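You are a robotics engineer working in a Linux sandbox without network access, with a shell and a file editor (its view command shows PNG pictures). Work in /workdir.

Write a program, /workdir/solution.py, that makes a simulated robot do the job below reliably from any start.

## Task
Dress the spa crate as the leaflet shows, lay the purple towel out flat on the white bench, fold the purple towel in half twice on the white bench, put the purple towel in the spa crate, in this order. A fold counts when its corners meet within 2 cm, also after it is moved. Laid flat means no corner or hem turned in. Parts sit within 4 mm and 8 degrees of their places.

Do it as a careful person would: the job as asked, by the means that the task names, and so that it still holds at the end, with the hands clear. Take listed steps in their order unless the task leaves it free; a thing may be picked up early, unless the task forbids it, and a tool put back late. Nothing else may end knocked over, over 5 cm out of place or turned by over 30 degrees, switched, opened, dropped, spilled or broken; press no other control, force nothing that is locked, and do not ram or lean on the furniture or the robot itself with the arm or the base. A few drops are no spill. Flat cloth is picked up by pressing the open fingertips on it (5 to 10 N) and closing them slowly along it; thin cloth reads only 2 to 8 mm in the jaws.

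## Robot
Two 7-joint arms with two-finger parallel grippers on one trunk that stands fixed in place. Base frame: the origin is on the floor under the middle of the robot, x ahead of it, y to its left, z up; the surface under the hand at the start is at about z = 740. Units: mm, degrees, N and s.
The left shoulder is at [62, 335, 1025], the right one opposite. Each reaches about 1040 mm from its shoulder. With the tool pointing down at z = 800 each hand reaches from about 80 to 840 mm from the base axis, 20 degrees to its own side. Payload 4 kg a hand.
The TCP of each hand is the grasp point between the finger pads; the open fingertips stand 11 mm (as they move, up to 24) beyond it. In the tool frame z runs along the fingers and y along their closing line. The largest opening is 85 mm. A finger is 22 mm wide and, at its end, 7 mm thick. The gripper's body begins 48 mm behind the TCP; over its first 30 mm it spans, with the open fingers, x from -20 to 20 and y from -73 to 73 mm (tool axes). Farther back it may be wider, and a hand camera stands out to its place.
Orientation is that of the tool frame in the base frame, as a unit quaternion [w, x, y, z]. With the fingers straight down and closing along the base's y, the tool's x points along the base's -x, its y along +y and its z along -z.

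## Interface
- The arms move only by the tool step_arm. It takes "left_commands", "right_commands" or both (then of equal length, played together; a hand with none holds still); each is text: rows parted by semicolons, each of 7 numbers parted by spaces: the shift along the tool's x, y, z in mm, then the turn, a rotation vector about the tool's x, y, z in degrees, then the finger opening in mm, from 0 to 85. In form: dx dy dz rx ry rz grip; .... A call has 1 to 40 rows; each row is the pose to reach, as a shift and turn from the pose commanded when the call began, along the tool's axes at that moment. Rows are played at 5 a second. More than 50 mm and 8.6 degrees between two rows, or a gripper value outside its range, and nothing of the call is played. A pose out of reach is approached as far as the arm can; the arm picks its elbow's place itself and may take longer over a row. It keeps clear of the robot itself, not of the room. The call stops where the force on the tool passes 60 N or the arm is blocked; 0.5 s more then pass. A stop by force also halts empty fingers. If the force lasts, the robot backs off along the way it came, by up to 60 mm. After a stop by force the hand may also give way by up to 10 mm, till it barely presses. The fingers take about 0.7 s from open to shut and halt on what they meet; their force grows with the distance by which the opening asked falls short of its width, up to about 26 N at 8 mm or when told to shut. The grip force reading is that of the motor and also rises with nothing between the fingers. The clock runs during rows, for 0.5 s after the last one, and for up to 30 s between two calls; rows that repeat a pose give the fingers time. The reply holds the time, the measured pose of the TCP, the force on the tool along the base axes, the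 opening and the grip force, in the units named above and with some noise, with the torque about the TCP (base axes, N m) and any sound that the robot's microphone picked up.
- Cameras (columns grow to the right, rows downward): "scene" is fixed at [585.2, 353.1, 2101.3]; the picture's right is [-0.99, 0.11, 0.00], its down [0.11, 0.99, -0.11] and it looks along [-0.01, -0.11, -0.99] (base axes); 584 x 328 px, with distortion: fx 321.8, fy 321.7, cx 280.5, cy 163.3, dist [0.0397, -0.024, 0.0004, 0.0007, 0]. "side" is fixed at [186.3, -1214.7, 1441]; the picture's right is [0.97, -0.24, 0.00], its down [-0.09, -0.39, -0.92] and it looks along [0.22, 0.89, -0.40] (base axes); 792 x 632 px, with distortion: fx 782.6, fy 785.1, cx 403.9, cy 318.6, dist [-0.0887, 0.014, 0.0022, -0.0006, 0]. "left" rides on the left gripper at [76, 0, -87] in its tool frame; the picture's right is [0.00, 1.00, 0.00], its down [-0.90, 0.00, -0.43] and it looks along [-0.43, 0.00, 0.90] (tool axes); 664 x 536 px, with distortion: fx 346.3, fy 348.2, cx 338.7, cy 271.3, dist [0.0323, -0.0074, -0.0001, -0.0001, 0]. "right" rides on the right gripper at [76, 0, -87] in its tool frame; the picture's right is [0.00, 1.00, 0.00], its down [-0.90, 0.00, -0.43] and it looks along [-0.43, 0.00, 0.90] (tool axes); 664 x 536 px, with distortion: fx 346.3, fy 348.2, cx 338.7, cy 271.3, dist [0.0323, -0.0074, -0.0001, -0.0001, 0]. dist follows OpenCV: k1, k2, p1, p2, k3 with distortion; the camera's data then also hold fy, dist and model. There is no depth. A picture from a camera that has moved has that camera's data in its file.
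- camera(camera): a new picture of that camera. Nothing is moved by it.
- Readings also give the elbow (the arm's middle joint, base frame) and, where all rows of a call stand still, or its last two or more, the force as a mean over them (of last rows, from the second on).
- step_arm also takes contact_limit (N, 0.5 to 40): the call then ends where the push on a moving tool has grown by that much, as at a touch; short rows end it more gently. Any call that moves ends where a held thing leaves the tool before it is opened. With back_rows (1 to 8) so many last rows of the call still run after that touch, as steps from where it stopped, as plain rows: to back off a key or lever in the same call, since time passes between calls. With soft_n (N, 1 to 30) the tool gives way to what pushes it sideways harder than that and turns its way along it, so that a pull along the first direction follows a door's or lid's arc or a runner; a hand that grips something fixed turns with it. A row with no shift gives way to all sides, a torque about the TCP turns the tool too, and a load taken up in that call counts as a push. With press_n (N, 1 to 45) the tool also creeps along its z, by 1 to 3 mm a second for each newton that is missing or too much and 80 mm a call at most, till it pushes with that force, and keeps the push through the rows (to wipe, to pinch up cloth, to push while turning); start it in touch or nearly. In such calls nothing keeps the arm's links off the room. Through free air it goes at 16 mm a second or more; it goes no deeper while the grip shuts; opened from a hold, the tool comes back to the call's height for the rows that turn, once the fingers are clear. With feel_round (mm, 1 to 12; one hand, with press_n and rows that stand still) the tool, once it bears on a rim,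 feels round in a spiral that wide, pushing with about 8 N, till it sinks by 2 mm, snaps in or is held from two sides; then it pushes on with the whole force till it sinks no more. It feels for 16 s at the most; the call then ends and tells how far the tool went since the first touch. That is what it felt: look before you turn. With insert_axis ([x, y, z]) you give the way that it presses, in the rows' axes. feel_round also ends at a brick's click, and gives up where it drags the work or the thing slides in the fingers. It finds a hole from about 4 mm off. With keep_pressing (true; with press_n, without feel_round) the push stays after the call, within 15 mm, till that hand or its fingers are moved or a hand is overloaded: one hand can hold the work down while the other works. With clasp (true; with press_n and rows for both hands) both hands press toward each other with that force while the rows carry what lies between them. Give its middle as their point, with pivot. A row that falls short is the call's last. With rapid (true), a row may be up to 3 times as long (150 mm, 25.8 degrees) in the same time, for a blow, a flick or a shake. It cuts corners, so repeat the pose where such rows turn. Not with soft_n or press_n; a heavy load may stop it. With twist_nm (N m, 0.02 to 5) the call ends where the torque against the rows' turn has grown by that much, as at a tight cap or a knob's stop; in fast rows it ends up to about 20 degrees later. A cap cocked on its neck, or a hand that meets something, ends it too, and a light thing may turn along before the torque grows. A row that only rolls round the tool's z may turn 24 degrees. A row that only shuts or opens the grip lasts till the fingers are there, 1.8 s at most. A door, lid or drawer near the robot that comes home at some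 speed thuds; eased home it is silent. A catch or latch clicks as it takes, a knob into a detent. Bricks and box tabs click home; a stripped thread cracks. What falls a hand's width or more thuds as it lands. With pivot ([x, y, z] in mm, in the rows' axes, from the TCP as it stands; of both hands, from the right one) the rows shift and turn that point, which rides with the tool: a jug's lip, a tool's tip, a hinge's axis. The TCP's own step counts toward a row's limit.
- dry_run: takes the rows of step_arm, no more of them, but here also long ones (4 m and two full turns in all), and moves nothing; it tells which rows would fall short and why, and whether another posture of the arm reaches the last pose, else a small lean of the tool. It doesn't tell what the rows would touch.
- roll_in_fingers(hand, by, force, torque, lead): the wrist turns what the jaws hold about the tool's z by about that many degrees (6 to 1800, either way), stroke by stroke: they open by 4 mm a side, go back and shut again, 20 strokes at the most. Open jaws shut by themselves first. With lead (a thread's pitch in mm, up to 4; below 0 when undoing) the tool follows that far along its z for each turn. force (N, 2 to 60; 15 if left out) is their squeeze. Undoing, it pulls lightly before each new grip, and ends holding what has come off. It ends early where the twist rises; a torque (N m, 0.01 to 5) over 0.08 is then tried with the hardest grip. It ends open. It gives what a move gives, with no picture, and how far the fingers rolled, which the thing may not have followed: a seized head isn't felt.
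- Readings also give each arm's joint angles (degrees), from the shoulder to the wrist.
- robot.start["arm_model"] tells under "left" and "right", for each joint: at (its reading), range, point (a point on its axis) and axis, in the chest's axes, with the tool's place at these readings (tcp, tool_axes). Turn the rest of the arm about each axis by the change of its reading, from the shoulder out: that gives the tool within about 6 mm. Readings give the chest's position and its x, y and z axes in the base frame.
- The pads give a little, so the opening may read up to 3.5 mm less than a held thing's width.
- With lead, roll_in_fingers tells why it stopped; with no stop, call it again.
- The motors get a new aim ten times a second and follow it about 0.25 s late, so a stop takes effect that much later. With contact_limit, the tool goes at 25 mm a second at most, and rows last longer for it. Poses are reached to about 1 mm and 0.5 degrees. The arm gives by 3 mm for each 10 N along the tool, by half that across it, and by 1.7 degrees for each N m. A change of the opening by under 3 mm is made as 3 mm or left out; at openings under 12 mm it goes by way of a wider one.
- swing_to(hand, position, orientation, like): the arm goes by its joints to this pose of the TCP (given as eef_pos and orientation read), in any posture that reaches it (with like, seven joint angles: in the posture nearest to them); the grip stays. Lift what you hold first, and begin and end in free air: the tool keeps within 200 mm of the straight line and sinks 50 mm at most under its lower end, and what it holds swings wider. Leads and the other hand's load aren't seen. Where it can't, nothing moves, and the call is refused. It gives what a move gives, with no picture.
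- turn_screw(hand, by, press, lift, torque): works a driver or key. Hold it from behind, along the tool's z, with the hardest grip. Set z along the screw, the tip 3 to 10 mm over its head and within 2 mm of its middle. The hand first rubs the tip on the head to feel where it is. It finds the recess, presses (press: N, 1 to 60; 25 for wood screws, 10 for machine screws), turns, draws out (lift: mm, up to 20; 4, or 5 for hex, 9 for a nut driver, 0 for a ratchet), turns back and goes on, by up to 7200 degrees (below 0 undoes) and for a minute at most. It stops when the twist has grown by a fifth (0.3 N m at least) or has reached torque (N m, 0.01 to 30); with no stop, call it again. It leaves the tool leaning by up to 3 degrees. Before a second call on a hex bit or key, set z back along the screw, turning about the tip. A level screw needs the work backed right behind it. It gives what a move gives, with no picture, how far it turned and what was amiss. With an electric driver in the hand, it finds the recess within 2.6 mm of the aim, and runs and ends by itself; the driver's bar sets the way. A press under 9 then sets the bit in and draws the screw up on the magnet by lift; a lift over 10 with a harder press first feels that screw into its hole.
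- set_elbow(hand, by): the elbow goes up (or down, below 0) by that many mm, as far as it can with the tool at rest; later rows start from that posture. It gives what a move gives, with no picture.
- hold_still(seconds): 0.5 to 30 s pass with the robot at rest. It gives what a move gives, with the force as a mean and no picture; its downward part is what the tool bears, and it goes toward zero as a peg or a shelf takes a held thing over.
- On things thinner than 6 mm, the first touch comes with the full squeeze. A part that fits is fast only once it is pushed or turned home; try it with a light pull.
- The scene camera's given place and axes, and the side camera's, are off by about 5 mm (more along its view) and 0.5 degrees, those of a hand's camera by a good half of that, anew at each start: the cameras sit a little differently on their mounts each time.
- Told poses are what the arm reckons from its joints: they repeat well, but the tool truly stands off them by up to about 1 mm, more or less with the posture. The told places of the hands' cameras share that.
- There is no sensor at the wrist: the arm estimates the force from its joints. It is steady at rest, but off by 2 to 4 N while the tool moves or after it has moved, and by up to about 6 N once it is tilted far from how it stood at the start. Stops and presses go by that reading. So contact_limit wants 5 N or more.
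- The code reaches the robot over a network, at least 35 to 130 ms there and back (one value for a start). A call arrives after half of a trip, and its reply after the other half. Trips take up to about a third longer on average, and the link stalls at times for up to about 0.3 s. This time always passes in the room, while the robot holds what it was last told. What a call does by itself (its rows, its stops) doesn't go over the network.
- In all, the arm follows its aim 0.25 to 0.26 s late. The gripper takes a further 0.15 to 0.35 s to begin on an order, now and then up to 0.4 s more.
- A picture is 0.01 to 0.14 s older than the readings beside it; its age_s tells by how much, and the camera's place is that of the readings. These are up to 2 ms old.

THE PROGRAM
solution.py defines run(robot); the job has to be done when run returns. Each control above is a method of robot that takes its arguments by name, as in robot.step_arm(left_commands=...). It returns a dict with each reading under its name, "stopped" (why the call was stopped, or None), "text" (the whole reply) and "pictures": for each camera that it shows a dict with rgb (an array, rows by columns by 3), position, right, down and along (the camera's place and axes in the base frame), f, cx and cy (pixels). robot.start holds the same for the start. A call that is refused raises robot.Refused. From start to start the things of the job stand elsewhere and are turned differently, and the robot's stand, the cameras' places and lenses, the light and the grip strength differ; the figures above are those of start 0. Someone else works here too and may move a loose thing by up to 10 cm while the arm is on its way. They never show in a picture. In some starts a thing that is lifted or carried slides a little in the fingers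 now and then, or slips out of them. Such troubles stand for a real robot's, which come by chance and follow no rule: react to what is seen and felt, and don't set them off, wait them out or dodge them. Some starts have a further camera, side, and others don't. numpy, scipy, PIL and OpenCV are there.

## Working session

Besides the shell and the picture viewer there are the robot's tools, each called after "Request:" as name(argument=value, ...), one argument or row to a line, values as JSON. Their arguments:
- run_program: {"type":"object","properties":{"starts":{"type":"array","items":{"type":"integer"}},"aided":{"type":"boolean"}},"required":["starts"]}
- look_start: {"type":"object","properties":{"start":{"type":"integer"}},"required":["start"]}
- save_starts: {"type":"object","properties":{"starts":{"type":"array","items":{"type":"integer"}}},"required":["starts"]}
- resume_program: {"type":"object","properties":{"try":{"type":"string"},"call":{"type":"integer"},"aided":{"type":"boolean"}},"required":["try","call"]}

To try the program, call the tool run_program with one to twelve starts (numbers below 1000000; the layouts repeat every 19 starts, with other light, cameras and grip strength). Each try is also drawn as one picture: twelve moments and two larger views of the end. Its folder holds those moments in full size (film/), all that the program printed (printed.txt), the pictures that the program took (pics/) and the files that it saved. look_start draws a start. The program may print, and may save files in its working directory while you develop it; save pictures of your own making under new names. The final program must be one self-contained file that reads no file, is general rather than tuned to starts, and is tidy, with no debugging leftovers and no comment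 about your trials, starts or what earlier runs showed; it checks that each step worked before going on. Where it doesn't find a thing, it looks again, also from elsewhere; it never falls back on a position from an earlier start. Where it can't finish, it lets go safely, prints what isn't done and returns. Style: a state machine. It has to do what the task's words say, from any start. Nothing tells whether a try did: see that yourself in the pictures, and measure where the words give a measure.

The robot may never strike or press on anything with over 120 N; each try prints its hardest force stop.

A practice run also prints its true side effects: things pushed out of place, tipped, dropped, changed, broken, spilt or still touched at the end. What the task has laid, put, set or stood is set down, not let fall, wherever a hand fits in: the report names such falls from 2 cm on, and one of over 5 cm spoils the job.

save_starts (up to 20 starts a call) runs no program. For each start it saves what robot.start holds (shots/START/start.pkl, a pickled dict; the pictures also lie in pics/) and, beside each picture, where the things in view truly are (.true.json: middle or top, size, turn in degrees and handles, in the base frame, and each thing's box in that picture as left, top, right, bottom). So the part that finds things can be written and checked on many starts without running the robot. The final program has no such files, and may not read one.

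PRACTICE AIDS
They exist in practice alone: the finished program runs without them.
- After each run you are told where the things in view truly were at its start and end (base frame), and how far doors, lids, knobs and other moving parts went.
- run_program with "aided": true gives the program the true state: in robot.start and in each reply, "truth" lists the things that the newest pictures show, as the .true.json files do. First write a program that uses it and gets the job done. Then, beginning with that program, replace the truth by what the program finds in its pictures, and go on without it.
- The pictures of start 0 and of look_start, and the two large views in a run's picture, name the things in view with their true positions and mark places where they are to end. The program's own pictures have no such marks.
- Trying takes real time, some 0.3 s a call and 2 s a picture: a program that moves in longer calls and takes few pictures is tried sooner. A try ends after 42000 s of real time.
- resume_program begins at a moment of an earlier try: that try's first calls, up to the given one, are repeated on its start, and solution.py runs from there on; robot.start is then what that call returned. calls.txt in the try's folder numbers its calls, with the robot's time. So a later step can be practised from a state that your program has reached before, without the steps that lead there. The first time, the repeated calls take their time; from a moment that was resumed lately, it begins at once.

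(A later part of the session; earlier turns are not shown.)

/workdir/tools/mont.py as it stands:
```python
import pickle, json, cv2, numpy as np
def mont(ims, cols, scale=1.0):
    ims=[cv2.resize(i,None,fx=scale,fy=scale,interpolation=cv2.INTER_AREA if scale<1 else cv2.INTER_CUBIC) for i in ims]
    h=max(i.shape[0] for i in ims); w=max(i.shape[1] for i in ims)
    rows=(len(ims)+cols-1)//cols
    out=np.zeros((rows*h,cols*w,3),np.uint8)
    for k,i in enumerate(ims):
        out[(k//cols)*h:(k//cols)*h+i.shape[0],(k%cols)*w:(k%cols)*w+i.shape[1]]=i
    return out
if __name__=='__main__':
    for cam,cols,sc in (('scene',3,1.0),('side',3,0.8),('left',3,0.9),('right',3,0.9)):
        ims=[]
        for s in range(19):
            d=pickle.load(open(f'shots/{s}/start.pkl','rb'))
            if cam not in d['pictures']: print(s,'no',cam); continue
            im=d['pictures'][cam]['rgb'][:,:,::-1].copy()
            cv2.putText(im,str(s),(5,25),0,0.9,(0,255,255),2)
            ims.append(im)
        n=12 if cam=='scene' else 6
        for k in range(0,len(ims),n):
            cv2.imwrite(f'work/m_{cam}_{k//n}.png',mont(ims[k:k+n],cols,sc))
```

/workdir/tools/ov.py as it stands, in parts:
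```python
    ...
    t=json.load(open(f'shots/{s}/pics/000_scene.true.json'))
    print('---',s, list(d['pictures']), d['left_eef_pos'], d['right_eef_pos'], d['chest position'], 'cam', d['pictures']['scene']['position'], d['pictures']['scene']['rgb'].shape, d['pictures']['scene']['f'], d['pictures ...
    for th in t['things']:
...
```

View /workdir/work/a.png

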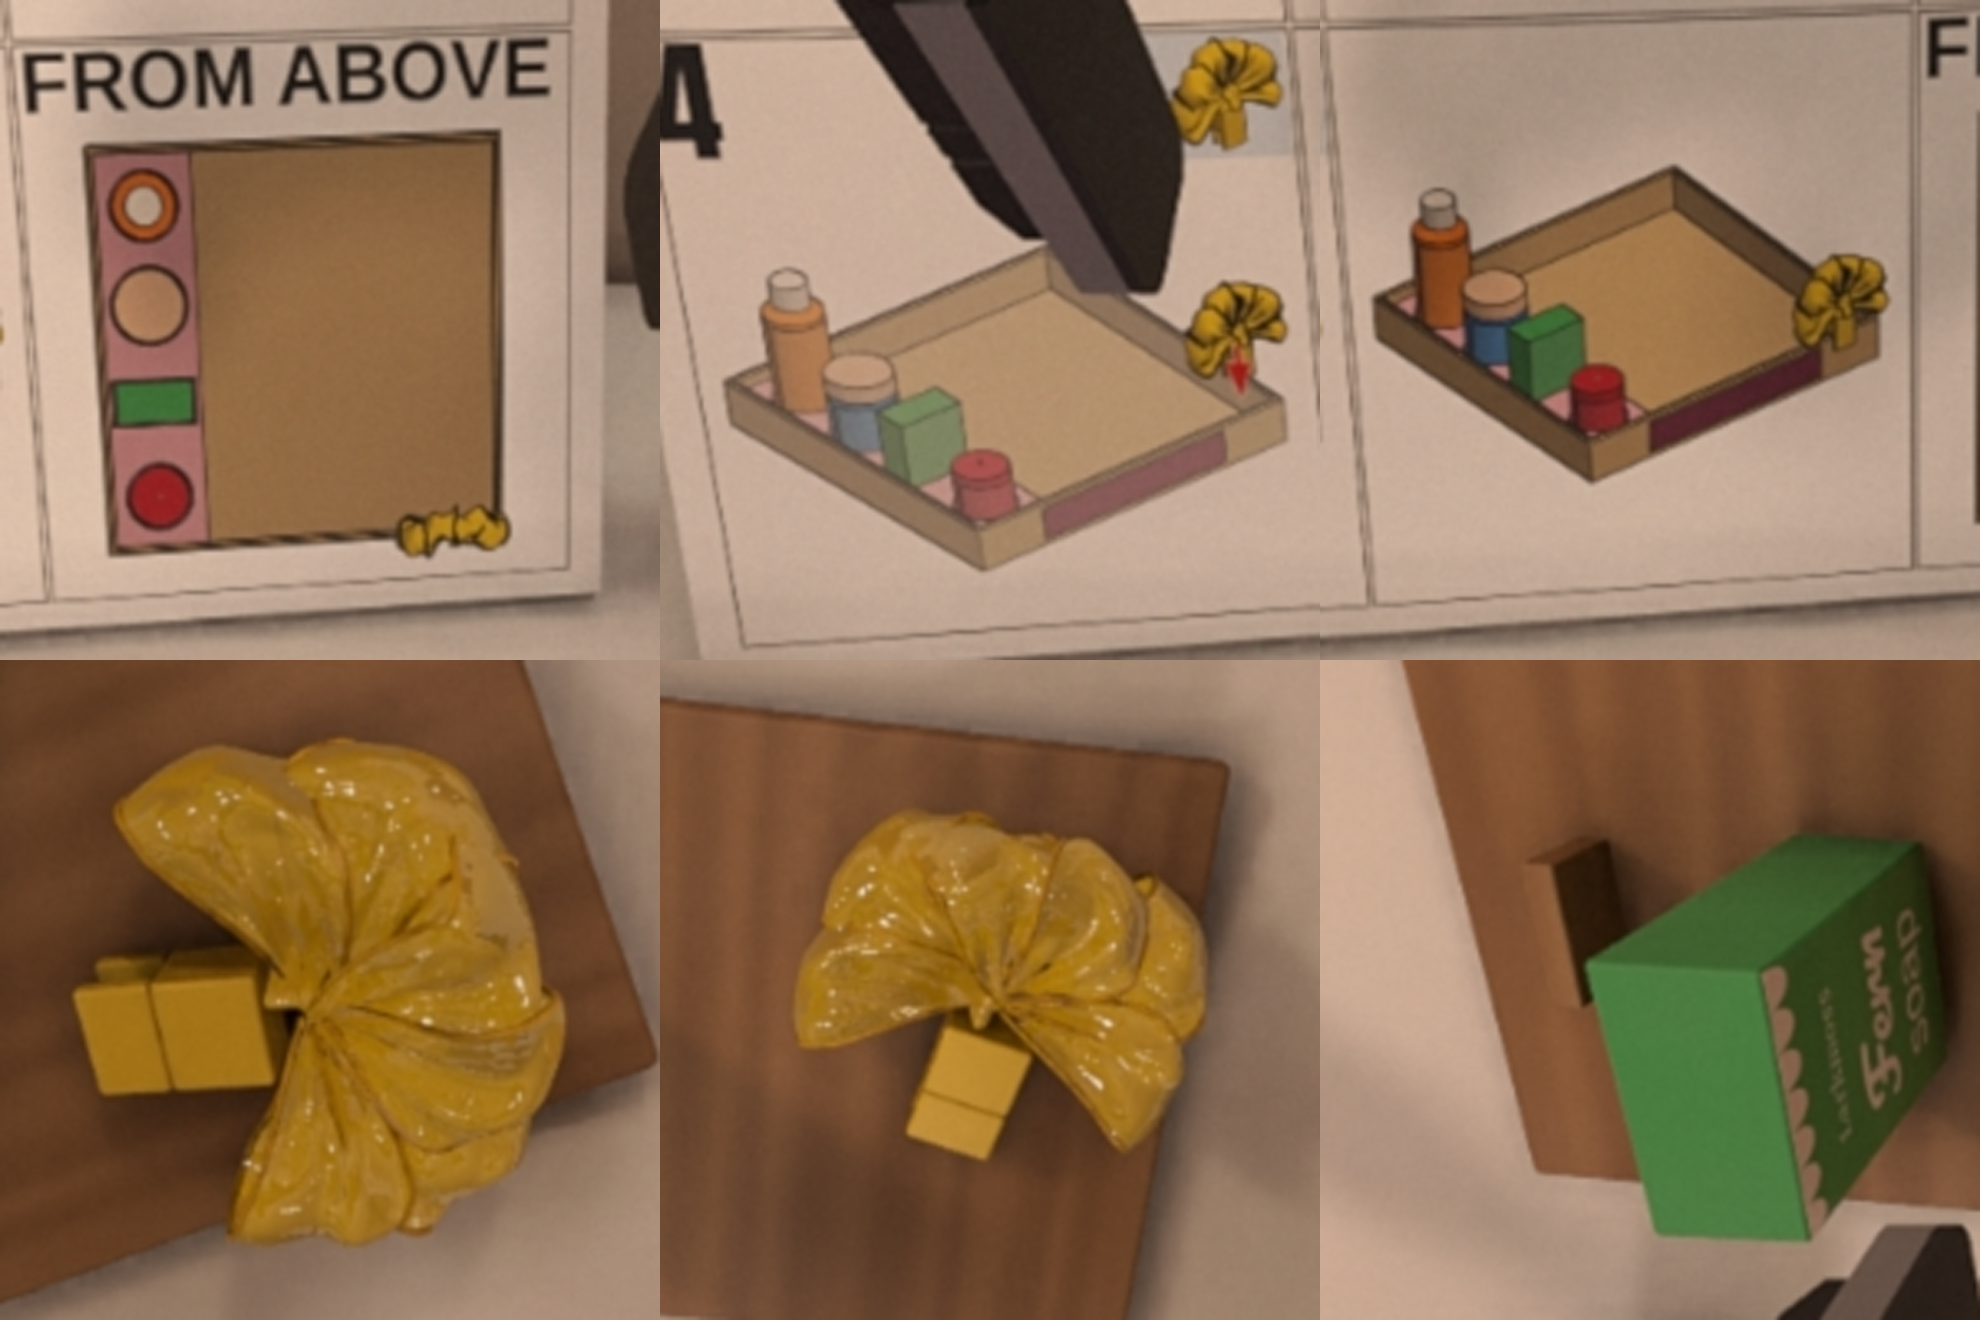

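```bash
cd /workdir; mkdir -p src; cat > src/a_base.py <<'E'
import cv2
import numpy as np
from scipy import ndimage
from scipy.optimize import least_squares
from scipy.spatial.transform import Rotation

HANDS = ("left", "right")
UP = np.array([0.0, 0.0, 1.0])
BENCH_Z = 740.0


# ---------------------------------------------------------------- geometry

def unit(v):
    v = np.asarray(v, float)
    return v / np.maximum(np.linalg.norm(v, axis=-1, keepdims=True), 1e-9)


def norm(v):
    return np.linalg.norm(v, axis=-1)


def turn(axis, degrees):
    return Rotation.from_rotvec(unit(axis) * np.radians(degrees)).as_matrix()


def rotvec(matrix):
    return np.degrees(Rotation.from_matrix(matrix).as_rotvec())


def from_rotvec(degrees):
    return Rotation.from_rotvec(np.radians(degrees)).as_matrix()


def heading(degrees):
    a = np.radians(degrees)
    return np.stack([np.cos(a), np.sin(a), np.zeros_like(a)], -1)


def bearing(v):
    v = np.asarray(v, float)
    return np.degrees(np.arctan2(v[..., 1], v[..., 0]))


def wrap(degrees, period=360.0):
    return (degrees + period / 2) % period - period / 2


def at(xy, z):
    return np.array([xy[0], xy[1], z], float)


class Pose:
    """A place p and axes R; both may carry leading batch dimensions."""

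    def __init__(self, p, R=np.eye(3)):
        self.p = np.asarray(p, float)
        self.R = np.asarray(R, float)

    def __matmul__(self, other):
        return Pose(self.p + (self.R @ other.p[..., None])[..., 0], self.R @ other.R)

    def __getitem__(self, index):
        return Pose(self.p[index], self.R[index])

    def inv(self):
        back = np.swapaxes(self.R, -1, -2)
        return Pose(-(back @ self.p[..., None])[..., 0], back)

    def apply(self, points):
        points = np.asarray(points, float)
        if self.p.ndim == 1:
            return points @ self.R.T + self.p
        return points @ np.swapaxes(self.R, -1, -2) + self.p[..., None, :]

    def moved(self, shift):
        return Pose(self.p + shift, self.R)

    def backed(self, mm):
        return Pose(self.p - mm * self.R[..., 2], self.R)

    def at_height(self, z):
        return Pose(at(self.p, z), self.R)

    @staticmethod
    def stack(poses):
        return Pose([x.p for x in poses], [x.R for x in poses])


def tool_axes(side, lean=0.0):
    """Fingers down, the camera on the side `side` (degrees), the fingertips swung that way by `lean`."""
    side, lean = np.broadcast_arrays(np.asarray(side, float), np.radians(lean))
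    out, c, s = heading(side), np.cos(lean)[..., None], np.sin(lean)[..., None]
    x, z = c * out + s * UP, s * out - c * UP
    return np.stack([x, np.cross(z, x), z], -1)


def between(a, b, share):
    return Pose(a.p + (b.p - a.p) * share, a.R @ from_rotvec(rotvec(a.R.T @ b.R) * share))


# ---------------------------------------------------------------- the arms

class Arm:
    """Shoulder, elbow and wrist of one arm, for telling which poses it reaches with ease."""

    def __init__(self, model, chest):
        point, axis = np.array(model["point"]), np.array(model["axis"])
        self.shoulder = at(point[0], point[1][2]) + chest
        self.upper = norm(point[3] - point[1])
        self.lower = norm(point[5] - point[3])
        self.hand = norm(np.array(model["tcp"]) - point[5])
        self.low, self.high = np.array(model["range"]).T
        links = [UP, point[3] - point[1], point[5] - point[3], np.array(model["tcp"]) - point[5]]
        self.sign = np.ones(7)
        self.sign[::2] = [np.sign(a @ link) for a, link in zip(axis[::2], links)]

    def solve(self, pose, swivel=0.0):
        """Joint readings, the spare reach in mm, the elbow and the wrist."""
        wrist = pose.p - self.hand * pose.R[..., 2]
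        span = wrist - self.shoulder
        length = norm(span)
        spare = self.upper + self.lower - length
        length = np.clip(length, 150.0, self.upper + self.lower - 0.5)[..., None]
        along = unit(span)
        side = unit(np.cross(UP, along))
        rise = np.cross(along, side)
        s = np.radians(swivel)
        foot = (self.upper ** 2 - self.lower ** 2 + length ** 2) / (2 * length)
        bulge = np.cos(s) * rise + np.sin(s) * side
        upper = foot * along + np.sqrt(self.upper ** 2 - foot ** 2) * bulge
        hinge = np.cross(bulge, along)
        u, f, z = unit(upper), unit(length * along - upper), pose.R[..., 2]

        def angle(a, b, about):
            return np.degrees(np.arctan2((np.cross(a, b) * about).sum(-1), (a * b).sum(-1)))

        lift = unit(np.cross(UP, u) + 1e-3 * side)
        lift = lift * np.sign((lift * side).sum(-1, keepdims=True) + 1e-9)
        bend = unit(np.cross(f, z) + 1e-6 * hinge)
        q = np.stack([bearing(np.cross(lift, UP)), angle(UP, u, lift), angle(lift, hinge, u), angle(u, f, hinge),
                      angle(hinge, bend, f), angle(f, z, bend), angle(bend, -pose.R[..., 1], z)], -1)
        return q * self.sign, spare, self.shoulder + upper, wrist

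    def ease(self, pose):
        """How far (in degrees) the pose keeps the joints from their ends; negative where out of reach."""
        q, spare, _, _ = self.solve(pose)
        room = np.minimum(q - self.low, self.high - q) - [0, 0, 0, 3, 15, 3, 15]
        return np.minimum(room.min(-1), (spare - 12) / 2)


def quaternion(R):
    x, y, z, w = Rotation.from_matrix(R).as_quat()
    return [float(w), float(x), float(y), float(z)]


# ---------------------------------------------------------------- pictures

class View:
    """One picture with its camera."""

    def __init__(self, picture, correction=Pose(np.zeros(3))):
        self.rgb = np.ascontiguousarray(picture["rgb"], np.uint8)
        axes = np.array([picture["right"], picture["down"], picture["along"]], float).T
        self.told = Pose(picture["position"], Rotation.from_matrix(axes).as_matrix())
        self.pose = self.told @ correction
        self.focal = np.array([picture["f"], picture.get("fy", picture["f"])], float)
        self.centre = np.array([picture["cx"], picture["cy"]], float)
        self.dist = np.array(picture.get("dist", np.zeros(5)), float)
        self.size = np.array(self.rgb.shape[1::-1])

    def distort(self, xy):
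        k1, k2, p1, p2, k3 = self.dist
        x, y = xy[..., 0], xy[..., 1]
        r2 = np.minimum(x * x + y * y, 3.0)
        gain = 1 + r2 * (k1 + r2 * (k2 + r2 * k3))
        return np.stack([x * gain + 2 * p1 * x * y + p2 * (r2 + 2 * x * x),
                         y * gain + p1 * (r2 + 2 * y * y) + 2 * p2 * x * y], -1)

    def project(self, points, pose=None):
        pose = pose or self.pose
        local = (np.asarray(points, float) - pose.p) @ pose.R
        return self.distort(local[..., :2] / np.maximum(local[..., 2:], 1e-3)) * self.focal + self.centre

    def rays(self, pixels):
        seen = (np.asarray(pixels, float) - self.centre) / self.focal
        xy = seen.copy()
        for _ in range(6):
            xy += seen - self.distort(xy)
        return unit(np.concatenate([xy, np.ones_like(xy[..., :1])], -1) @ self.pose.R.T)

    def on_plane(self, pixels, z):
        rays = self.rays(pixels)
        return self.pose.p + rays * ((z - self.pose.p[2]) / np.minimum(rays[..., 2], -1e-3))[..., None]
E
cat > tools/t_ik.py <<'E'
import pickle,sys
exec(open('src/a_base.py').read())
for s in (0,1,3,5,8):
    d=pickle.load(open(f'shots/{s}/start.pkl','rb'))
    for h in HANDS:
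        a=Arm(d['arm_model'][h],np.array(d['chest position']))
        q=d[h+'_orientation']; P=Pose(d[h+'_eef_pos'],Rotation.from_quat([*q[1:],q[0]]).as_matrix())
        best=min(np.arange(-90,90,1.),key=lambda sw:norm(a.solve(P,sw)[2]-d[h+'_elbow']))
        print(s,h,a.upper.round(),a.lower.round(),a.hand.round(),a.shoulder,a.sign,best,a.solve(P,best)[0].round(),d[h+'_joint angles'], a.solve(P,0)[0].round())
E
python3 tools/t_ik.py
```

```text
0 left 421.0 314.0 310.0 [  60.   330.  1024.9] [-1.  1.  1.  1.  1.  1.  1.] -22.0 [  25.   27.   44.   88.  -20.   72. -158.] [27.1, 26.5, 47.2, 89.5, -20.0, 72.9, -156.9] [  -4.   22.    0.   88.    0.   70. -176.]
0 right 421.0 314.0 310.0 [  60.  -330.  1024.9] [ 1.  1. -1.  1. -1.  1. -1.] -1.0 [ 44.  19.  -2.  76.   1.  85. 134.] [46.6, 19.1, 1.8, 75.9, -0.5, 85.0, 135.2] [ 46.  19.  -0.  76.   0.  85. 134.]
1 left 421.0 314.0 310.0 [  59.9  329.9 1024.9] [-1.  1.  1.  1.  1.  1.  1.] -23.0 [  26.   27.   47.   89.  -20.   73. -156.] [28.2, 26.0, 50.9, 90.4, -20.7, 73.6, -154.2] [  -5.   21.   -0.   89.    0.   70. -175.]
1 right 421.0 314.0 310.0 [  59.9 -330.1 1024.9] [ 1.  1. -1.  1. -1.  1. -1.] 15.0 [ -10.   27.   30.   83.  -13.   74. -139.] [-8.2, 26.0, 32.4, 83.6, -14.2, 74.4, -138.2] [ -29.   24.    0.   83.   -0.   73. -151.]
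3 left 421.0 314.0 310.0 [  60.2  330.  1024.8] [-1.  1.  1.  1.  1.  1.  1.] 52.0 [-50.  37. -92.  94.  37.  88. 136.] [-47.1, 38.3, -89.3, 92.0, 38.5, 88.0, 136.4] [  4.  12.   0.  94.   0.  74. 176.]
3 right 421.0 315.0 310.0 [  60.2 -330.  1024.8] [ 1.  1. -1.  1. -1.  1. -1.] -21.0 [  9.  36. -33.  71.  19.  79. 139.] [10.4, 35.9, -30.3, 70.3, 17.6, 78.2, 140.6] [ 27.  33.  -0.  71.  -0.  76. 153.]
5 left 421.0 314.0 310.0 [  60.   330.  1024.8] [-1.  1.  1.  1.  1.  1.  1.] 47.0 [-39.  40. -73.  82.  39.  85. 147.] [-37.1, 41.3, -70.9, 81.0, 38.8, 84.6, 147.4] [  0.  24.   0.  82.  -0.  73. 180.]
5 right 421.0 314.0 310.0 [  60.  -330.  1024.8] [ 1.  1. -1.  1. -1.  1. -1.] -21.0 [  2.  33. -35.  78.  19.  75. 142.] [3.8, 33.6, -33.1, 77.1, 18.2, 74.4, 142.5] [ 23.  30.  -0.  78.  -0.  72. 157.]
8 left 421.0 314.0 310.0 [  60.   330.1 1024.9] [-1.  1.  1.  1.  1.  1.  1.] -23.0 [  25.   27.   46.   90.  -21.   72. -156.] [27.6, 26.8, 49.7, 91.2, -21.3, 72.0, -154.5] [  -5.   22.   -0.   90.   -0.   68. -175.]
8 right 421.0 314.0 310.0 [  60.  -329.9 1024.9] [ 1.  1. -1.  1. -1.  1. -1.] 21.0 [  -4.   27.   40.   75.  -17.   84. -137.] [-1.7, 26.2, 43.9, 76.3, -17.9, 84.4, -135.6] [ -29.   23.    0.   75.   -0.   82. -151.]
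```

```bash
cd /workdir; cat > src/b_rig.py <<'E'


# ---------------------------------------------------------------- moving

class Rig:
    """The robot's controls in terms of poses in the base frame."""

    def __init__(self, robot):
        self.robot = robot
        self.reading = dict(robot.start)
        chest = np.array(robot.start["chest position"], float)
        self.arms = {hand: Arm(robot.start["arm_model"][hand], chest) for hand in HANDS}
        self.grip = {hand: min(85.0, self.opening(hand)) for hand in HANDS}
        self.mount = {hand: Pose(np.zeros(3)) for hand in HANDS}
        self.fell_short = False

    def pose(self, hand):
        w, x, y, z = self.reading[hand + "_orientation"]
        return Pose(self.reading[hand + "_eef_pos"], Rotation.from_quat([x, y, z, w]).as_matrix())

    def opening(self, hand):
        return self.reading[hand + "_opening"]

    def force(self, hand):
        return np.array(self.reading[hand + "_force"], float)

    def joints(self, hand):
        return np.array(self.reading[hand + "_joint angles"], float)

    def swivel(self, hand):
        angles = np.arange(-120.0, 121.0, 3.0)
        elbows = [self.arms[hand].solve(self.pose(hand), angle)[2] for angle in angles]
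        return angles[np.argmin(norm(np.array(elbows) - self.reading[hand + "_elbow"]))]

    def look(self, camera):
        picture = self.robot.camera(camera=camera)["pictures"][camera]
        return View(picture, self.mount.get(camera, Pose(np.zeros(3))))

    def note(self, reply):
        self.reading.update(reply)
        return reply["stopped"]

    def play(self, rows, **options):
        """Plays {hand: [(pose, opening), ...]}; gives the reason of a stop, or None."""
        count = max(len(track) for track in rows.values())
        origin = {hand: self.pose(hand) for hand in rows}
        for first in range(0, count, 40):
            commands = {}
            for hand, track in rows.items():
                track = (track + track[-1:] * count)[first:min(count, first + 40)]
                back = origin[hand].inv()
                steps = [(back @ pose, grip) for pose, grip in track]
                commands[hand + "_commands"] = "; ".join(
                    " ".join("%.2f" % v for v in (*step.p, *rotvec(step.R), grip)) for step, grip in steps)
                origin[hand], self.grip[hand] = track[-1]
            stopped = self.note(self.robot.step_arm(**commands, **options))
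            self.fell_short = "out of reach" in self.reading["text"]
            if stopped or self.fell_short:
                return stopped or "out of reach"
        return None

    def track(self, hand, poses, grip=None, step=45.0, swing=8.0, start=None):
        """Rows that lead through the poses, each of at most `step` mm and `swing` degrees."""
        grip = self.grip[hand] if grip is None else grip
        rows, last = [], start or self.pose(hand)
        for pose in poses:
            count = int(np.ceil(max(norm(pose.p - last.p) / step, norm(rotvec(last.R.T @ pose.R)) / swing, 1e-6)))
            rows += [(between(last, pose, k / count), grip) for k in range(1, count + 1)]
            last = pose
        return rows

    def move(self, hand, *poses, grip=None, step=45.0, swing=8.0, rest=0, **options):
        rows = self.track(hand, poses, grip, step, swing)
        return self.play({hand: rows + rows[-1:] * rest}, **options)

    def shift(self, hand, by, **options):
        return self.move(hand, self.pose(hand).moved(by), **options)

    def set_grip(self, hand, grip, rows=1, **options):
        """Takes the fingers to an opening, evenly over so many rows."""
        here = self.pose(hand)
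        widths = np.linspace(min(85.0, self.opening(hand)), grip, rows + 1)[1:]
        return self.play({hand: [(here, max(0.0, width)) for width in widths]}, **options)

    def sweep(self, hand, start, goal, roll_at, step=45.0, swing=8.0):
        """Poses from start to goal that roll the way round which keeps the last joint inside its range."""
        axis = np.cross(start.R[:, 2], goal.R[:, 2])
        lean = unit(axis) * np.degrees(np.arctan2(norm(axis), start.R[:, 2] @ goal.R[:, 2]))
        roll = rotvec((from_rotvec(lean) @ start.R).T @ goal.R)[2]
        options = []
        for whole in (roll, roll - 360 * np.sign(roll)):
            count = int(np.ceil(max(norm(goal.p - start.p) / step, np.hypot(norm(lean), whole) / swing, 1e-6)))
            share = np.linspace(0, 1, count + 1)[:, None]
            path = Pose(start.p + share * (goal.p - start.p),
                        from_rotvec(share * lean) @ start.R @ from_rotvec(share * whole * UP))
            last = np.unwrap(self.arms[hand].solve(path)[0][:, 6], period=360)
            last += 360 * np.round((roll_at - last[0]) / 360)
            options.append((max(np.abs(last[len(last) // 2:]).max(), 165), count, [path[k] for k in range(1, count + 1)]))
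        return min(options, key=lambda option: option[:2])[2]

    def route(self, hand, goal, height, grip=None, step=45.0, swing=8.0):
        """Rows up to a height, across and down to the goal."""
        here = self.pose(hand)
        start = here.at_height(max(here.p[2], height))
        end = goal.at_height(max(goal.p[2], height))
        poses = [start] * int(start.p[2] > here.p[2] + 1)
        poses += self.sweep(hand, start, end, self.joints(hand)[6], step, swing)
        poses += [goal] * int(end.p[2] > goal.p[2] + 1)
        return self.track(hand, poses, grip, step + 0.1, swing + 0.1)

    def travel(self, hand, goal, height, grip=None, **options):
        return self.play({hand: self.route(hand, goal, height, grip, **options)})
E
cat > src/x_dbg.py <<'E'


import time as _time
T0 = _time.time()
def truth_of(rig, name, key='centre'):
    for t in rig.truth:
        if t['name'] == name and key in t:
            return t
class DRig(Rig):
    def __init__(self, robot):
        super().__init__(robot)
        self.truth = robot.start.get('truth', [])
        self.n = 0
    def note(self, reply):
        if 'truth' in reply: self.truth = reply['truth']
        return super().note(reply)
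    def look(self, camera):
        r = self.robot.camera(camera=camera)
        if 'truth' in r: self.truth = r['truth']
        return View(r['pictures'][camera], self.mount.get(camera, Pose(np.zeros(3))))
    def say(self, tag, hand):
        r = self.reading
        extra = [l for l in r['text'].split('\n') if not any(l.startswith(k) for k in ('time', 'left_', 'right_', 'chest', 'left joints', 'right joints'))]
        print('%s t=%.1f real=%.0f' % (tag, r['time'], _time.time() - T0), hand, r[hand + '_eef_pos'], 'F', r[hand + '_force'], 'open', r[hand + '_opening'], r[hand + '_gripper_force'], 'q', self.joints(hand).round().tolist(), 'sw', self.swivel(hand), r['stopped'] or '', *extra, flush=True)
    def towel(self, tag=''):
        t = truth_of(self, 'purple towel')
        if t: print('   towel', tag, {k: v for k, v in t.items() if k not in ('name', 'corners')}, flush=True)
E
cat > exp.py <<'E'
def run(robot):
    rig = DRig(robot)
    rig.towel()
    t = truth_of(rig, 'purple towel')
    c = np.array(t['centre']); k = np.array(t['own_corners'])
    L, R = 'left', 'right'
    rig.say('start', L); rig.say('start', R)
    rig.play({L: rig.route(L, Pose([c[0] - 20, c[1], 950], tool_axes(60)), 1050),
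              R: rig.route(R, Pose([450, -150, 1080], tool_axes(-60)), 1080)})
    rig.say('above', L); rig.say('above', R)
    rig.look(L)
    p = k[3] + unit(at(c - k[3], 0)) * 12
    rig.travel(L, Pose(at(p, 860), tool_axes(60)), 860, grip=40)
    rig.look(L)
    rig.move(L, Pose(at(p, 750), tool_axes(60)), step=10, contact_limit=6)
    rig.say('touch', L)
    rig.set_grip(L, 0, 8)
    rig.say('shut', L)
    rig.move(L, Pose([450, 480, 900], tool_axes(60)), step=30)
    rig.say('lift', L); rig.look(L); rig.towel()
    rig.play({L: rig.track(L, [Pose([450, 480, 1220], tool_axes(60))], step=30),
              R: rig.route(R, Pose([350, 120, 1020], tool_axes(75, 62)), 1050)})
    rig.say('lift', L); rig.say('look', R)
    rig.look(R); rig.towel(); rig.look('side'); rig.towel()
    rig.move(L, Pose([620, 650, 1180], tool_axes(60)), step=30)
    rig.say('far', L)
    rig.move(L, Pose([500, 560, 900], tool_axes(60)), Pose([400, 450, 790], tool_axes(60)), Pose([320, 370, 765], tool_axes(60)), step=25)
    rig.say('laid', L)
    rig.set_grip(L, 40)
    rig.travel(L, Pose([450, 520, 1080], tool_axes(60)), 900, grip=85)
    rig.look(L); rig.towel(); rig.say('end', L)
E
cat src/a_base.py src/b_rig.py src/x_dbg.py exp.py > solution.py
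```

```text
(no output)
```

Request:
run_program(
  starts=[0,1,2,3],
  aided=true,
)

```text
start 0: the program ran to its end; ended at 39 s after 16 calls; force stops 0; side effects: none; picture: runs/004_start0/film.png
truly, at the start (base frame, mm): spa crate middle [465.0, 143.0, 758.0], turned 110.0 degrees; citrus lotion bottle middle [389.0, -158.0, 795.0], turned -134.0 degrees; bath salts jar middle [537.0, -316.0, 774.0], turned -156.0 degrees; guest soap middle [604.0, -182.0, 782.0], turned -92.0 degrees; red votive candle middle [814.0, -5.0, 765.0], turned 92.0 degrees; yellow clip bow middle [713.0, -162.0, 761.0], turned 162.0 degrees; purple towel middle [573.0, 425.0, 761.0], its own corners [[469.0, 380.0, 745.0], [573.0, 347.0, 745.0], [685.0, 324.0, 746.0], [488.0, 408.0, 794.0]], 28% lying open; white bench top [588.0, 190.0, 740.0], turned -90.0 degrees; spa crate top [455.0, 171.0, 745.0], turned 110.0 degrees; spa crate leaflet middle [875.0, 261.0, 873.0], turned -84.0 degrees
truly, at the end (base frame, mm): spa crate middle [465.0, 143.0, 758.0], turned 110.0 degrees; citrus lotion bottle middle [389.0, -158.0, 795.0], turned -134.0 degrees; bath salts jar middle [537.0, -316.0, 774.0], turned -156.0 degrees; guest soap middle [604.0, -182.0, 782.0], turned -92.0 degrees; red votive candle middle [814.0, -5.0, 765.0], turned 92.0 degrees; yellow clip bow middle [713.0, -162.0, 761.0], turned 162.0 degrees; purple towel middle [405.0, 441.0, 759.0], its own corners [[365.0, 415.0, 744.0], [409.0, 479.0, 743.0], [448.0, 398.0, 743.0], [319.0, 352.0, 782.0]], 28% lying open; white bench top [588.0, 190.0, 740.0], turned -90.0 degrees; spa crate top [455.0, 171.0, 745.0], turned 110.0 degrees
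.0, -40.0] sw -9.0 
above t=7.0 real=17 right [449.7, -150.4, 1079.9] F [-0.5, 1.4, -0.5] open 85.2 0.1 q [59.0, 20.0, 50.0, 82.0, -15.0, 85.0, -70.0] sw 18.0 
touch t=13.6 real=46 left [501.2, 410.6, 776.3] F [-1.6, -0.5, 3.7] open 40.8 0.5 q [-1.0, 40.0, 15.0, 106.0, -16.0, 35.0, -35.0] sw -9.0 stopped in row 11 (left hand): the force on the tool changed by as much as was asked; the commanded pose now lies on the row's line, as far along as the tool got stopped in row 11 (left hand): the force on the tool changed by as much as was asked; the commanded pose now lies on the row's line, as far along as the tool got
shut t=17.4 real=85 left [501.4, 411.1, 776.6] F [-0.5, -1.4, 3.8] open 10.1 23.0 q [-1.0, 40.0, 15.0, 107.0, -16.0, 34.0, -35.0] sw -9.0 
lift t=19.3 real=100 left [449.0, 479.7, 899.1] F [-0.9, -0.2, -0.8] open 9.6 22.3 q [-7.0, 25.0, 19.0, 105.0, -10.0, 52.0, -29.0] sw -6.0 
   towel  {'centre': [488.0, 491.0, 804.0], 'top_z': 905.0, 'own_corners': [[412.0, 468.0, 784.0], [478.0, 390.0, 749.0], [588.0, 372.0, 746.0], [446.0, 468.0, 899.0]], 'lies_open': 0.26}
lift t=24.9 real=137 left [450.6, 480.7, 1219.8] F [-0.7, -0.1, -1.4] open 9.6 22.0 q [-8.0, 17.0, 22.0, 55.0, -7.0, 109.0, -33.0] sw -9.0 
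look t=24.9 real=137 right [350.3, 119.3, 1019.9] F [1.0, 2.7, -0.1] open 85.2 0.0 q [60.0, 16.0, 25.0, 132.0, -120.0, 44.0, 143.0] sw 6.0 
   towel  {'centre': [466.0, 503.0, 1096.0], 'top_z': 1222.0, 'own_corners': [[409.0, 466.0, 1106.0], [442.0, 484.0, 983.0], [446.0, 454.0, 955.0], [447.0, 469.0, 1219.0]], 'lies_open': 0.12}
   towel  {'centre': [467.0, 503.0, 1096.0], 'top_z': 1222.0, 'own_corners': [[409.0, 466.0, 1106.0], [444.0, 483.0, 982.0], [449.0, 452.0, 955.0], [447.0, 469.0, 1219.0]], 'lies_open': 0.12}
far t=27.3 real=157 left [537.7, 568.9, 1198.8] F [-1.9, -0.8, 0.1] open 9.6 21.4 q [-25.0, 37.0, 5.0, 25.0, -4.0, 118.0, -32.0] sw 0.0  left hand out of reach, approached as far as the arm can: row 5 (row 5: joint 6 at its end (1 is at the shoulder); short by 10.0 mm and 1.0 degrees)
laid t=33.2 real=202 left [326.8, 373.9, 774.3] F [5.8, 4.9, 23.3] open 9.6 22.0 q [-6.0, 29.0, 4.0, 141.0, -8.0, 9.0, -43.0] sw 0.0 
   towel  {'centre': [405.0, 441.0, 759.0], 'top_z': 796.0, 'own_corners': [[365.0, 415.0, 744.0], [409.0, 479.0, 743.0], [448.0, 398.0, 743.0], [319.0, 352.0, 782.0]], 'lies_open': 0.28}
end t=39.0 real=245 left [454.4, 523.9, 1059.9] F [-2.0, -2.0, -0.8] open 85.2 0.1 q [-15.0, 20.0, 17.0, 81.0, -6.0, 83.0, -28.0] sw -6.0

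start 1: the program ran to its end; ended at 36 s after 16 calls; force stops 0; side effects: none; picture: runs/004_start1/film.png
truly, at the start (base frame, mm): spa crate middle [498.0, 94.0, 758.0], turned 95.0 degrees; citrus lotion bottle middle [818.0, -87.0, 795.0], turned 10.0 degrees; bath salts jar middle [661.0, -314.0, 774.0], turned -65.0 degrees; guest soap middle [423.0, -134.0, 779.0], turned 36.0 degrees; red votive candle middle [723.0, -12.0, 765.0], turned 146.0 degrees; yellow clip bow middle [450.0, -218.0, 761.0], turned -7.0 degrees; purple towel middle [600.0, 444.0, 760.0], its own corners [[485.0, 409.0, 745.0], [581.0, 363.0, 746.0], [748.0, 367.0, 748.0], [516.0, 456.0, 783.0]], 28% lying open; white bench top [588.0, 190.0, 740.0], turned -90.0 degrees; spa crate top [496.0, 124.0, 745.0], turned 95.0 degrees; tulle frill middle [339.0, -638.0, 971.0]; tulle frill middle [337.0, -670.0, 975.0]; lilac gift bag back handle middle [545.0, -727.0, 1002.0], turned -91.0 degrees; lilac gift bag front handle middle [510.0, -736.0, 997.0], turned -89.0 degrees; fern gift bag back handle middle [317.0, -650.0, 1009.0], turned -90.0 degrees; peony gift bag back handle middle [472.0, -755.0, 1022.0], turned -92.0 degrees; bottle cap middle [442.0, -730.0, 914.0], turned -80.0 degrees
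truly, at the end (base frame, mm): spa crate middle [498.0, 94.0, 758.0], turned 95.0 degrees; citrus lotion bottle middle [818.0, -87.0, 795.0], turned 10.0 degrees; bath salts jar middle [661.0, -314.0, 774.0], turned -65.0 degrees; guest soap middle [423.0, -134.0, 779.0], turned 36.0 degrees; red votive candle middle [723.0, -12.0, 765.0], turned 146.0 degrees; yellow clip bow middle [450.0, -218.0, 761.0], turned -7.0 degrees; purple towel middle [386.0, 424.0, 757.0], its own corners [[297.0, 327.0, 753.0], [435.0, 382.0, 760.0], [443.0, 410.0, 744.0], [317.0, 358.0, 788.0]], 33% lying open; white bench top [588.0, 190.0, 740.0], turned -90.0 degrees; spa crate top [496.0, 124.0, 745.0], turned 95.0 degrees; spa goods board middle [553.0, -172.0, 753.0], turned -94.0 degrees
-13.0, 71.0, -38.0] sw -12.0 
above t=4.9 real=12 right [450.2, -150.0, 1080.2] F [-1.9, 0.7, 0.3] open 85.1 0.0 q [25.0, 16.0, 0.0, 81.0, 0.0, 83.0, -85.0] sw 0.0 
touch t=11.0 real=41 left [529.2, 454.9, 775.4] F [-1.6, 1.1, 3.3] open 40.3 0.3 q [-5.0, 44.0, 16.0, 99.0, -18.0, 39.0, -29.0] sw -9.0 stopped in row 11 (left hand): the force on the tool changed by as much as was asked; the commanded pose now lies on the row's line, as far along as the tool got stopped in row 11 (left hand): the force on the tool changed by as much as was asked; the commanded pose now lies on the row's line, as far along as the tool got
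shut t=15.4 real=90 left [528.9, 454.0, 776.7] F [-1.3, -0.1, 6.1] open 9.6 24.8 q [-5.0, 44.0, 16.0, 99.0, -18.0, 40.0, -30.0] sw -9.0 
lift t=17.0 real=106 left [449.5, 480.4, 898.2] F [-0.2, 0.9, 0.3] open 8.8 23.9 q [-6.0, 25.0, 21.0, 105.0, -11.0, 52.0, -28.0] sw -9.0 
   towel  {'centre': [485.0, 480.0, 800.0], 'top_z': 898.0, 'own_corners': [[412.0, 448.0, 835.0], [498.0, 375.0, 746.0], [605.0, 388.0, 743.0], [449.0, 475.0, 898.0]], 'lies_open': 0.26}
lift t=22.3 real=156 left [450.3, 479.3, 1219.9] F [-1.2, 1.6, 0.8] open 8.8 24.5 q [-6.0, 17.0, 24.0, 55.0, -7.0, 110.0, -33.0] sw -9.0 
look t=22.3 real=156 right [349.9, 120.6, 1020.6] F [-3.2, 0.9, -1.3] open 85.1 0.0 q [-13.0, 52.0, -88.0, 130.0, -43.0, -30.0, 88.0] sw -60.0 
   towel  {'centre': [456.0, 484.0, 1097.0], 'top_z': 1220.0, 'own_corners': [[416.0, 447.0, 1152.0], [457.0, 422.0, 1011.0], [435.0, 420.0, 960.0], [450.0, 474.0, 1220.0]], 'lies_open': 0.12}
   towel  {'centre': [457.0, 484.0, 1097.0], 'top_z': 1220.0, 'own_corners': [[416.0, 447.0, 1152.0], [456.0, 421.0, 1011.0], [436.0, 419.0, 960.0], [450.0, 474.0, 1220.0]], 'lies_open': 0.12}
far t=24.8 real=181 left [538.6, 566.5, 1198.5] F [-0.9, 1.0, -1.2] open 8.8 24.0 q [-26.0, 37.0, -0.0, 25.0, 0.0, 117.0, -33.0] sw 6.0  left hand out of reach, approached as far as the arm can: row 5 (row 5: joint 6 at its end (1 is at the shoulder); short by 10.0 mm and 0.0 degrees)
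laid t=30.6 real=243 left [324.2, 370.3, 773.6] F [2.5, 5.0, 19.9] open 8.8 23.7 q [-8.0, 29.0, 1.0, 140.0, -2.0, 9.0, -50.0] sw 0.0 
   towel  {'centre': [386.0, 424.0, 757.0], 'top_z': 796.0, 'own_corners': [[297.0, 327.0, 753.0], [435.0, 382.0, 760.0], [443.0, 410.0, 744.0], [317.0, 358.0, 788.0]], 'lies_open': 0.33}
end t=36.0 real=290 left [452.2, 520.5, 1065.6] F [0.1, 0.2, -1.1] open 85.1 0.1 q [-20.0, 18.0, 9.0, 81.0, -3.0, 82.0, -31.0] sw -3.0

start 2: the program ran to its end; ended at 39 s after 16 calls; force stops 0; side effects: none; picture: runs/004_start2/film.png
truly, at the start (base frame, mm): spa crate middle [526.0, 110.0, 758.0], turned -108.0 degrees; citrus lotion bottle middle [685.0, -315.0, 795.0], turned 58.0 degrees; bath salts jar middle [511.0, -144.0, 782.0], turned -65.0 degrees; guest soap middle [517.0, -242.0, 782.0], turned -43.0 degrees; red votive candle middle [696.0, -249.0, 765.0], turned -167.0 degrees; yellow clip bow middle [385.0, -219.0, 757.0], turned 78.0 degrees; purple towel middle [615.0, 377.0, 761.0], its own corners [[516.0, 322.0, 746.0], [622.0, 302.0, 744.0], [748.0, 299.0, 747.0], [550.0, 383.0, 792.0]], 28% lying open; white bench top [588.0, 190.0, 740.0], turned -90.0 degrees; spa crate top [517.0, 81.0, 745.0], turned -108.0 degrees; spa goods board middle [522.0, -184.0, 753.0], turned -89.0 degrees; spa crate leaflet middle [852.0, 277.0, 873.0], turned -89.0 degrees
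truly, at the end (base frame, mm): spa crate middle [526.0, 110.0, 758.0], turned -108.0 degrees; citrus lotion bottle middle [685.0, -315.0, 795.0], turned 58.0 degrees; bath salts jar middle [511.0, -144.0, 782.0], turned -65.0 degrees; guest soap middle [517.0, -242.0, 782.0], turned -43.0 degrees; red votive candle middle [696.0, -249.0, 765.0], turned -167.0 degrees; yellow clip bow middle [385.0, -219.0, 757.0], turned 78.0 degrees; purple towel middle [386.0, 411.0, 756.0], its own corners [[372.0, 391.0, 743.0], [466.0, 412.0, 742.0], [557.0, 429.0, 744.0], [319.0, 365.0, 785.0]], 31% lying open; white bench top [588.0, 190.0, 740.0], turned -90.0 degrees; spa crate top [517.0, 81.0, 745.0], turned -108.0 degrees; spa goods board middle [522.0, -184.0, 753.0], turned -89.0 degrees
.0] sw 24.0 
above t=7.8 real=19 right [449.9, -149.9, 1080.2] F [0.0, -0.3, 0.4] open 85.3 0.1 q [54.0, 18.0, 42.0, 82.0, -12.0, 84.0, -72.0] sw 15.0 
touch t=13.9 real=50 left [561.8, 382.8, 781.5] F [1.0, -0.1, 4.8] open 40.3 0.1 q [151.0, -50.0, 145.0, 94.0, 36.0, 48.0, -81.0] sw 24.0 stopped in row 9 (left hand): the force on the tool changed by as much as was asked; the commanded pose now lies on the row's line, as far along as the tool got stopped in row 9 (left hand): the force on the tool changed by as much as was asked; the commanded pose now lies on the row's line, as far along as the tool got
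shut t=17.5 real=91 left [561.4, 382.4, 781.8] F [1.8, -0.3, 5.0] open 10.1 28.2 q [151.0, -49.0, 145.0, 95.0, 36.0, 47.0, -81.0] sw 24.0 
lift t=19.7 real=112 left [450.7, 479.7, 899.3] F [0.2, -0.2, 1.0] open 9.7 26.2 q [125.0, -31.0, 134.0, 106.0, 27.0, 55.0, -62.0] sw 21.0 
   towel  {'centre': [478.0, 484.0, 818.0], 'top_z': 910.0, 'own_corners': [[404.0, 432.0, 780.0], [520.0, 420.0, 761.0], [605.0, 435.0, 747.0], [444.0, 466.0, 896.0]], 'lies_open': 0.23}
lift t=25.1 real=165 left [449.5, 481.5, 1220.2] F [0.7, -0.8, 0.2] open 9.7 26.6 q [125.0, -21.0, 126.0, 56.0, 18.0, 110.0, -51.0] sw 24.0 
look t=25.1 real=165 right [350.1, 120.0, 1020.3] F [2.6, -0.7, -0.3] open 85.3 0.0 q [55.0, 16.0, 18.0, 132.0, -122.0, 42.0, 145.0] sw 3.0 
   towel  {'centre': [464.0, 489.0, 1128.0], 'top_z': 1231.0, 'own_corners': [[401.0, 427.0, 1101.0], [490.0, 440.0, 1016.0], [505.0, 453.0, 968.0], [442.0, 467.0, 1217.0]], 'lies_open': 0.13}
   towel  {'centre': [464.0, 489.0, 1128.0], 'top_z': 1231.0, 'own_corners': [[400.0, 427.0, 1101.0], [491.0, 441.0, 1016.0], [504.0, 454.0, 968.0], [442.0, 467.0, 1217.0]], 'lies_open': 0.13}
far t=27.8 real=193 left [537.8, 568.8, 1197.8] F [0.6, -0.3, -1.0] open 9.7 27.2 q [148.0, -37.0, 168.0, 25.0, 8.0, 118.0, -34.0] sw 6.0  left hand out of reach, approached as far as the arm can: row 5 (row 5: joint 6 at its end (1 is at the shoulder); short by 9.0 mm and 0.0 degrees)
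laid t=33.6 real=260 left [326.0, 370.8, 775.8] F [7.6, 6.8, 29.8] open 9.4 24.9 q [152.0, -30.0, 161.0, 141.0, 50.0, 13.0, -98.0] sw 9.0 
   towel  {'centre': [386.0, 411.0, 756.0], 'top_z': 799.0, 'own_corners': [[372.0, 391.0, 743.0], [466.0, 412.0, 742.0], [557.0, 429.0, 744.0], [319.0, 365.0, 785.0]], 'lies_open': 0.31}
end t=39.3 real=313 left [453.9, 524.5, 1059.2] F [0.7, -0.6, 0.6] open 85.3 0.0 q [116.0, -26.0, 126.0, 82.0, 20.0, 84.0, -49.0] sw 24.0

start 3: the program ran to its end; ended at 43 s after 16 calls; force stops 0; side effects: none; picture: runs/004_start3/film.png
truly, at the start (base frame, mm): spa crate middle [651.0, 79.0, 758.0], turned 90.0 degrees; citrus lotion bottle middle [755.0, -160.0, 795.0], turned 143.0 degrees; bath salts jar middle [494.0, -299.0, 763.0], turned 7.0 degrees; guest soap middle [390.0, 45.0, 774.0], turned -88.0 degrees; red votive candle middle [713.0, -283.0, 765.0], turned 96.0 degrees; yellow clip bow middle [446.0, -121.0, 761.0], turned -153.0 degrees; purple towel middle [633.0, 405.0, 759.0], its own corners [[519.0, 386.0, 745.0], [604.0, 336.0, 744.0], [734.0, 266.0, 743.0], [549.0, 428.0, 800.0]], 29% lying open; white bench top [588.0, 190.0, 740.0], turned -90.0 degrees; spa crate top [651.0, 109.0, 745.0], turned 90.0 degrees; spa goods board middle [492.0, -172.0, 753.0], turned -80.0 degrees
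truly, at the end (base frame, mm): spa crate middle [651.0, 79.0, 758.0], turned 90.0 degrees; citrus lotion bottle middle [755.0, -160.0, 795.0], turned 143.0 degrees; bath salts jar middle [494.0, -299.0, 763.0], turned 7.0 degrees; guest soap middle [390.0, 45.0, 774.0], turned -88.0 degrees; red votive candle middle [713.0, -283.0, 765.0], turned 96.0 degrees; yellow clip bow middle [446.0, -121.0, 761.0], turned -153.0 degrees; purple towel middle [394.0, 420.0, 760.0], its own corners [[341.0, 323.0, 745.0], [422.0, 438.0, 744.0], [384.0, 370.0, 743.0], [316.0, 345.0, 787.0]], 27% lying open; white bench top [588.0, 190.0, 740.0], turned -90.0 degrees; spa crate top [651.0, 109.0, 745.0], turned 90.0 degrees; spa goods board middle [492.0, -172.0, 753.0], turned -80.0 degrees
0, -60.0] sw 15.0 
above t=7.7 real=18 right [450.0, -150.0, 1080.1] F [-0.8, -0.5, -0.2] open 85.1 0.0 q [35.0, 16.0, 14.0, 81.0, -4.0, 83.0, -80.0] sw 3.0 
touch t=13.9 real=46 left [561.2, 425.2, 778.2] F [-3.7, -0.8, 3.8] open 40.3 0.5 q [-20.0, 46.0, -15.0, 92.0, 16.0, 43.0, -62.0] sw 12.0 stopped in row 10 (left hand): the force on the tool changed by as much as was asked; the commanded pose now lies on the row's line, as far along as the tool got stopped in row 10 (left hand): the force on the tool changed by as much as was asked; the commanded pose now lies on the row's line, as far along as the tool got
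shut t=22.2 real=120 left [560.8, 424.9, 777.8] F [-1.4, -0.4, 2.8] open 8.3 13.2 q [-20.0, 46.0, -15.0, 92.0, 16.0, 43.0, -63.0] sw 12.0 
lift t=24.0 real=134 left [449.6, 479.9, 899.3] F [-2.1, 0.5, -0.5] open 8.3 13.1 q [-36.0, 26.0, -20.0, 104.0, 12.0, 52.0, -50.0] sw 12.0 
   towel  {'centre': [489.0, 472.0, 798.0], 'top_z': 907.0, 'own_corners': [[389.0, 450.0, 805.0], [495.0, 376.0, 773.0], [575.0, 343.0, 746.0], [445.0, 469.0, 907.0]], 'lies_open': 0.27}
lift t=29.5 real=170 left [450.4, 481.3, 1219.7] F [-1.9, -0.5, 1.7] open 8.3 12.6 q [-34.0, 18.0, -22.0, 53.0, 7.0, 110.0, -44.0] sw 12.0 
look t=29.5 real=170 right [349.9, 119.6, 1020.3] F [-0.5, -0.7, -0.2] open 85.1 0.0 q [36.0, 16.0, -5.0, 131.0, -125.0, 37.0, 151.0] sw -3.0 
   towel  {'centre': [462.0, 491.0, 1093.0], 'top_z': 1228.0, 'own_corners': [[385.0, 452.0, 1128.0], [449.0, 468.0, 953.0], [428.0, 399.0, 965.0], [446.0, 470.0, 1228.0]], 'lies_open': 0.12}
   towel  {'centre': [462.0, 491.0, 1093.0], 'top_z': 1228.0, 'own_corners': [[385.0, 453.0, 1128.0], [449.0, 468.0, 953.0], [427.0, 399.0, 965.0], [446.0, 470.0, 1228.0]], 'lies_open': 0.12}
far t=31.6 real=188 left [538.3, 568.6, 1201.2] F [-2.9, 0.7, -1.8] open 8.3 13.2 q [-29.0, 37.0, -8.0, 24.0, 5.0, 118.0, -35.0] sw 12.0  left hand out of reach, approached as far as the arm can: row 5 (row 5: joint 6 at its end (1 is at the shoulder); short by 10.0 mm and 1.0 degrees)
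laid t=37.4 real=236 left [326.3, 372.2, 774.2] F [4.7, 4.4, 24.4] open 8.3 13.4 q [-10.0, 29.0, -1.0, 140.0, 5.0, 9.0, -56.0] sw 3.0 
   towel  {'centre': [394.0, 420.0, 760.0], 'top_z': 793.0, 'own_corners': [[341.0, 323.0, 745.0], [422.0, 438.0, 744.0], [384.0, 370.0, 743.0], [316.0, 345.0, 787.0]], 'lies_open': 0.27}
end t=42.9 real=281 left [454.2, 520.6, 1061.4] F [-3.6, -0.6, 1.9] open 85.1 0.0 q [-25.0, 19.0, 1.0, 80.0, -0.0, 82.0, -33.0] sw 0.0
```

```bash
cd /workdir; ls runs
```

```text
002_start3
003_start0
004_start0
004_start1
004_start2
004_start3
```

```bash
cd /workdir; cat > tools/pm.py <<'E'
#!/usr/bin/env python3
"""pm.py out cols scale glob..."""
import sys,glob,cv2,os
sys.path.insert(0,'/workdir/tools')
from mont import mont
out,cols,sc=sys.argv[1],int(sys.argv[2]),float(sys.argv[3])
ims=[]
for g in sys.argv[4:]:
    for f in sorted(glob.glob(g)):
        if os.path.basename(f).startswith('000_') and '000' not in g: continue
        im=cv2.imread(f)
        p=f.split('/')
        run=[x for x in p if 'start' in x]
        cv2.putText(im,(run[0].split('start')[1]+' ' if run else '')+os.path.basename(f)[:-4],(5,22),0,0.7,(0,255,255),2)
        ims.append(im)
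cv2.imwrite(out,mont(ims,cols,sc)); print(len(ims))
E
chmod +x tools/pm.py; tools/pm.py work/a.png 3 0.8 'runs/004_start0/pics/*.png' 'runs/004_start1/pics/*.png'
```

```text
12
```

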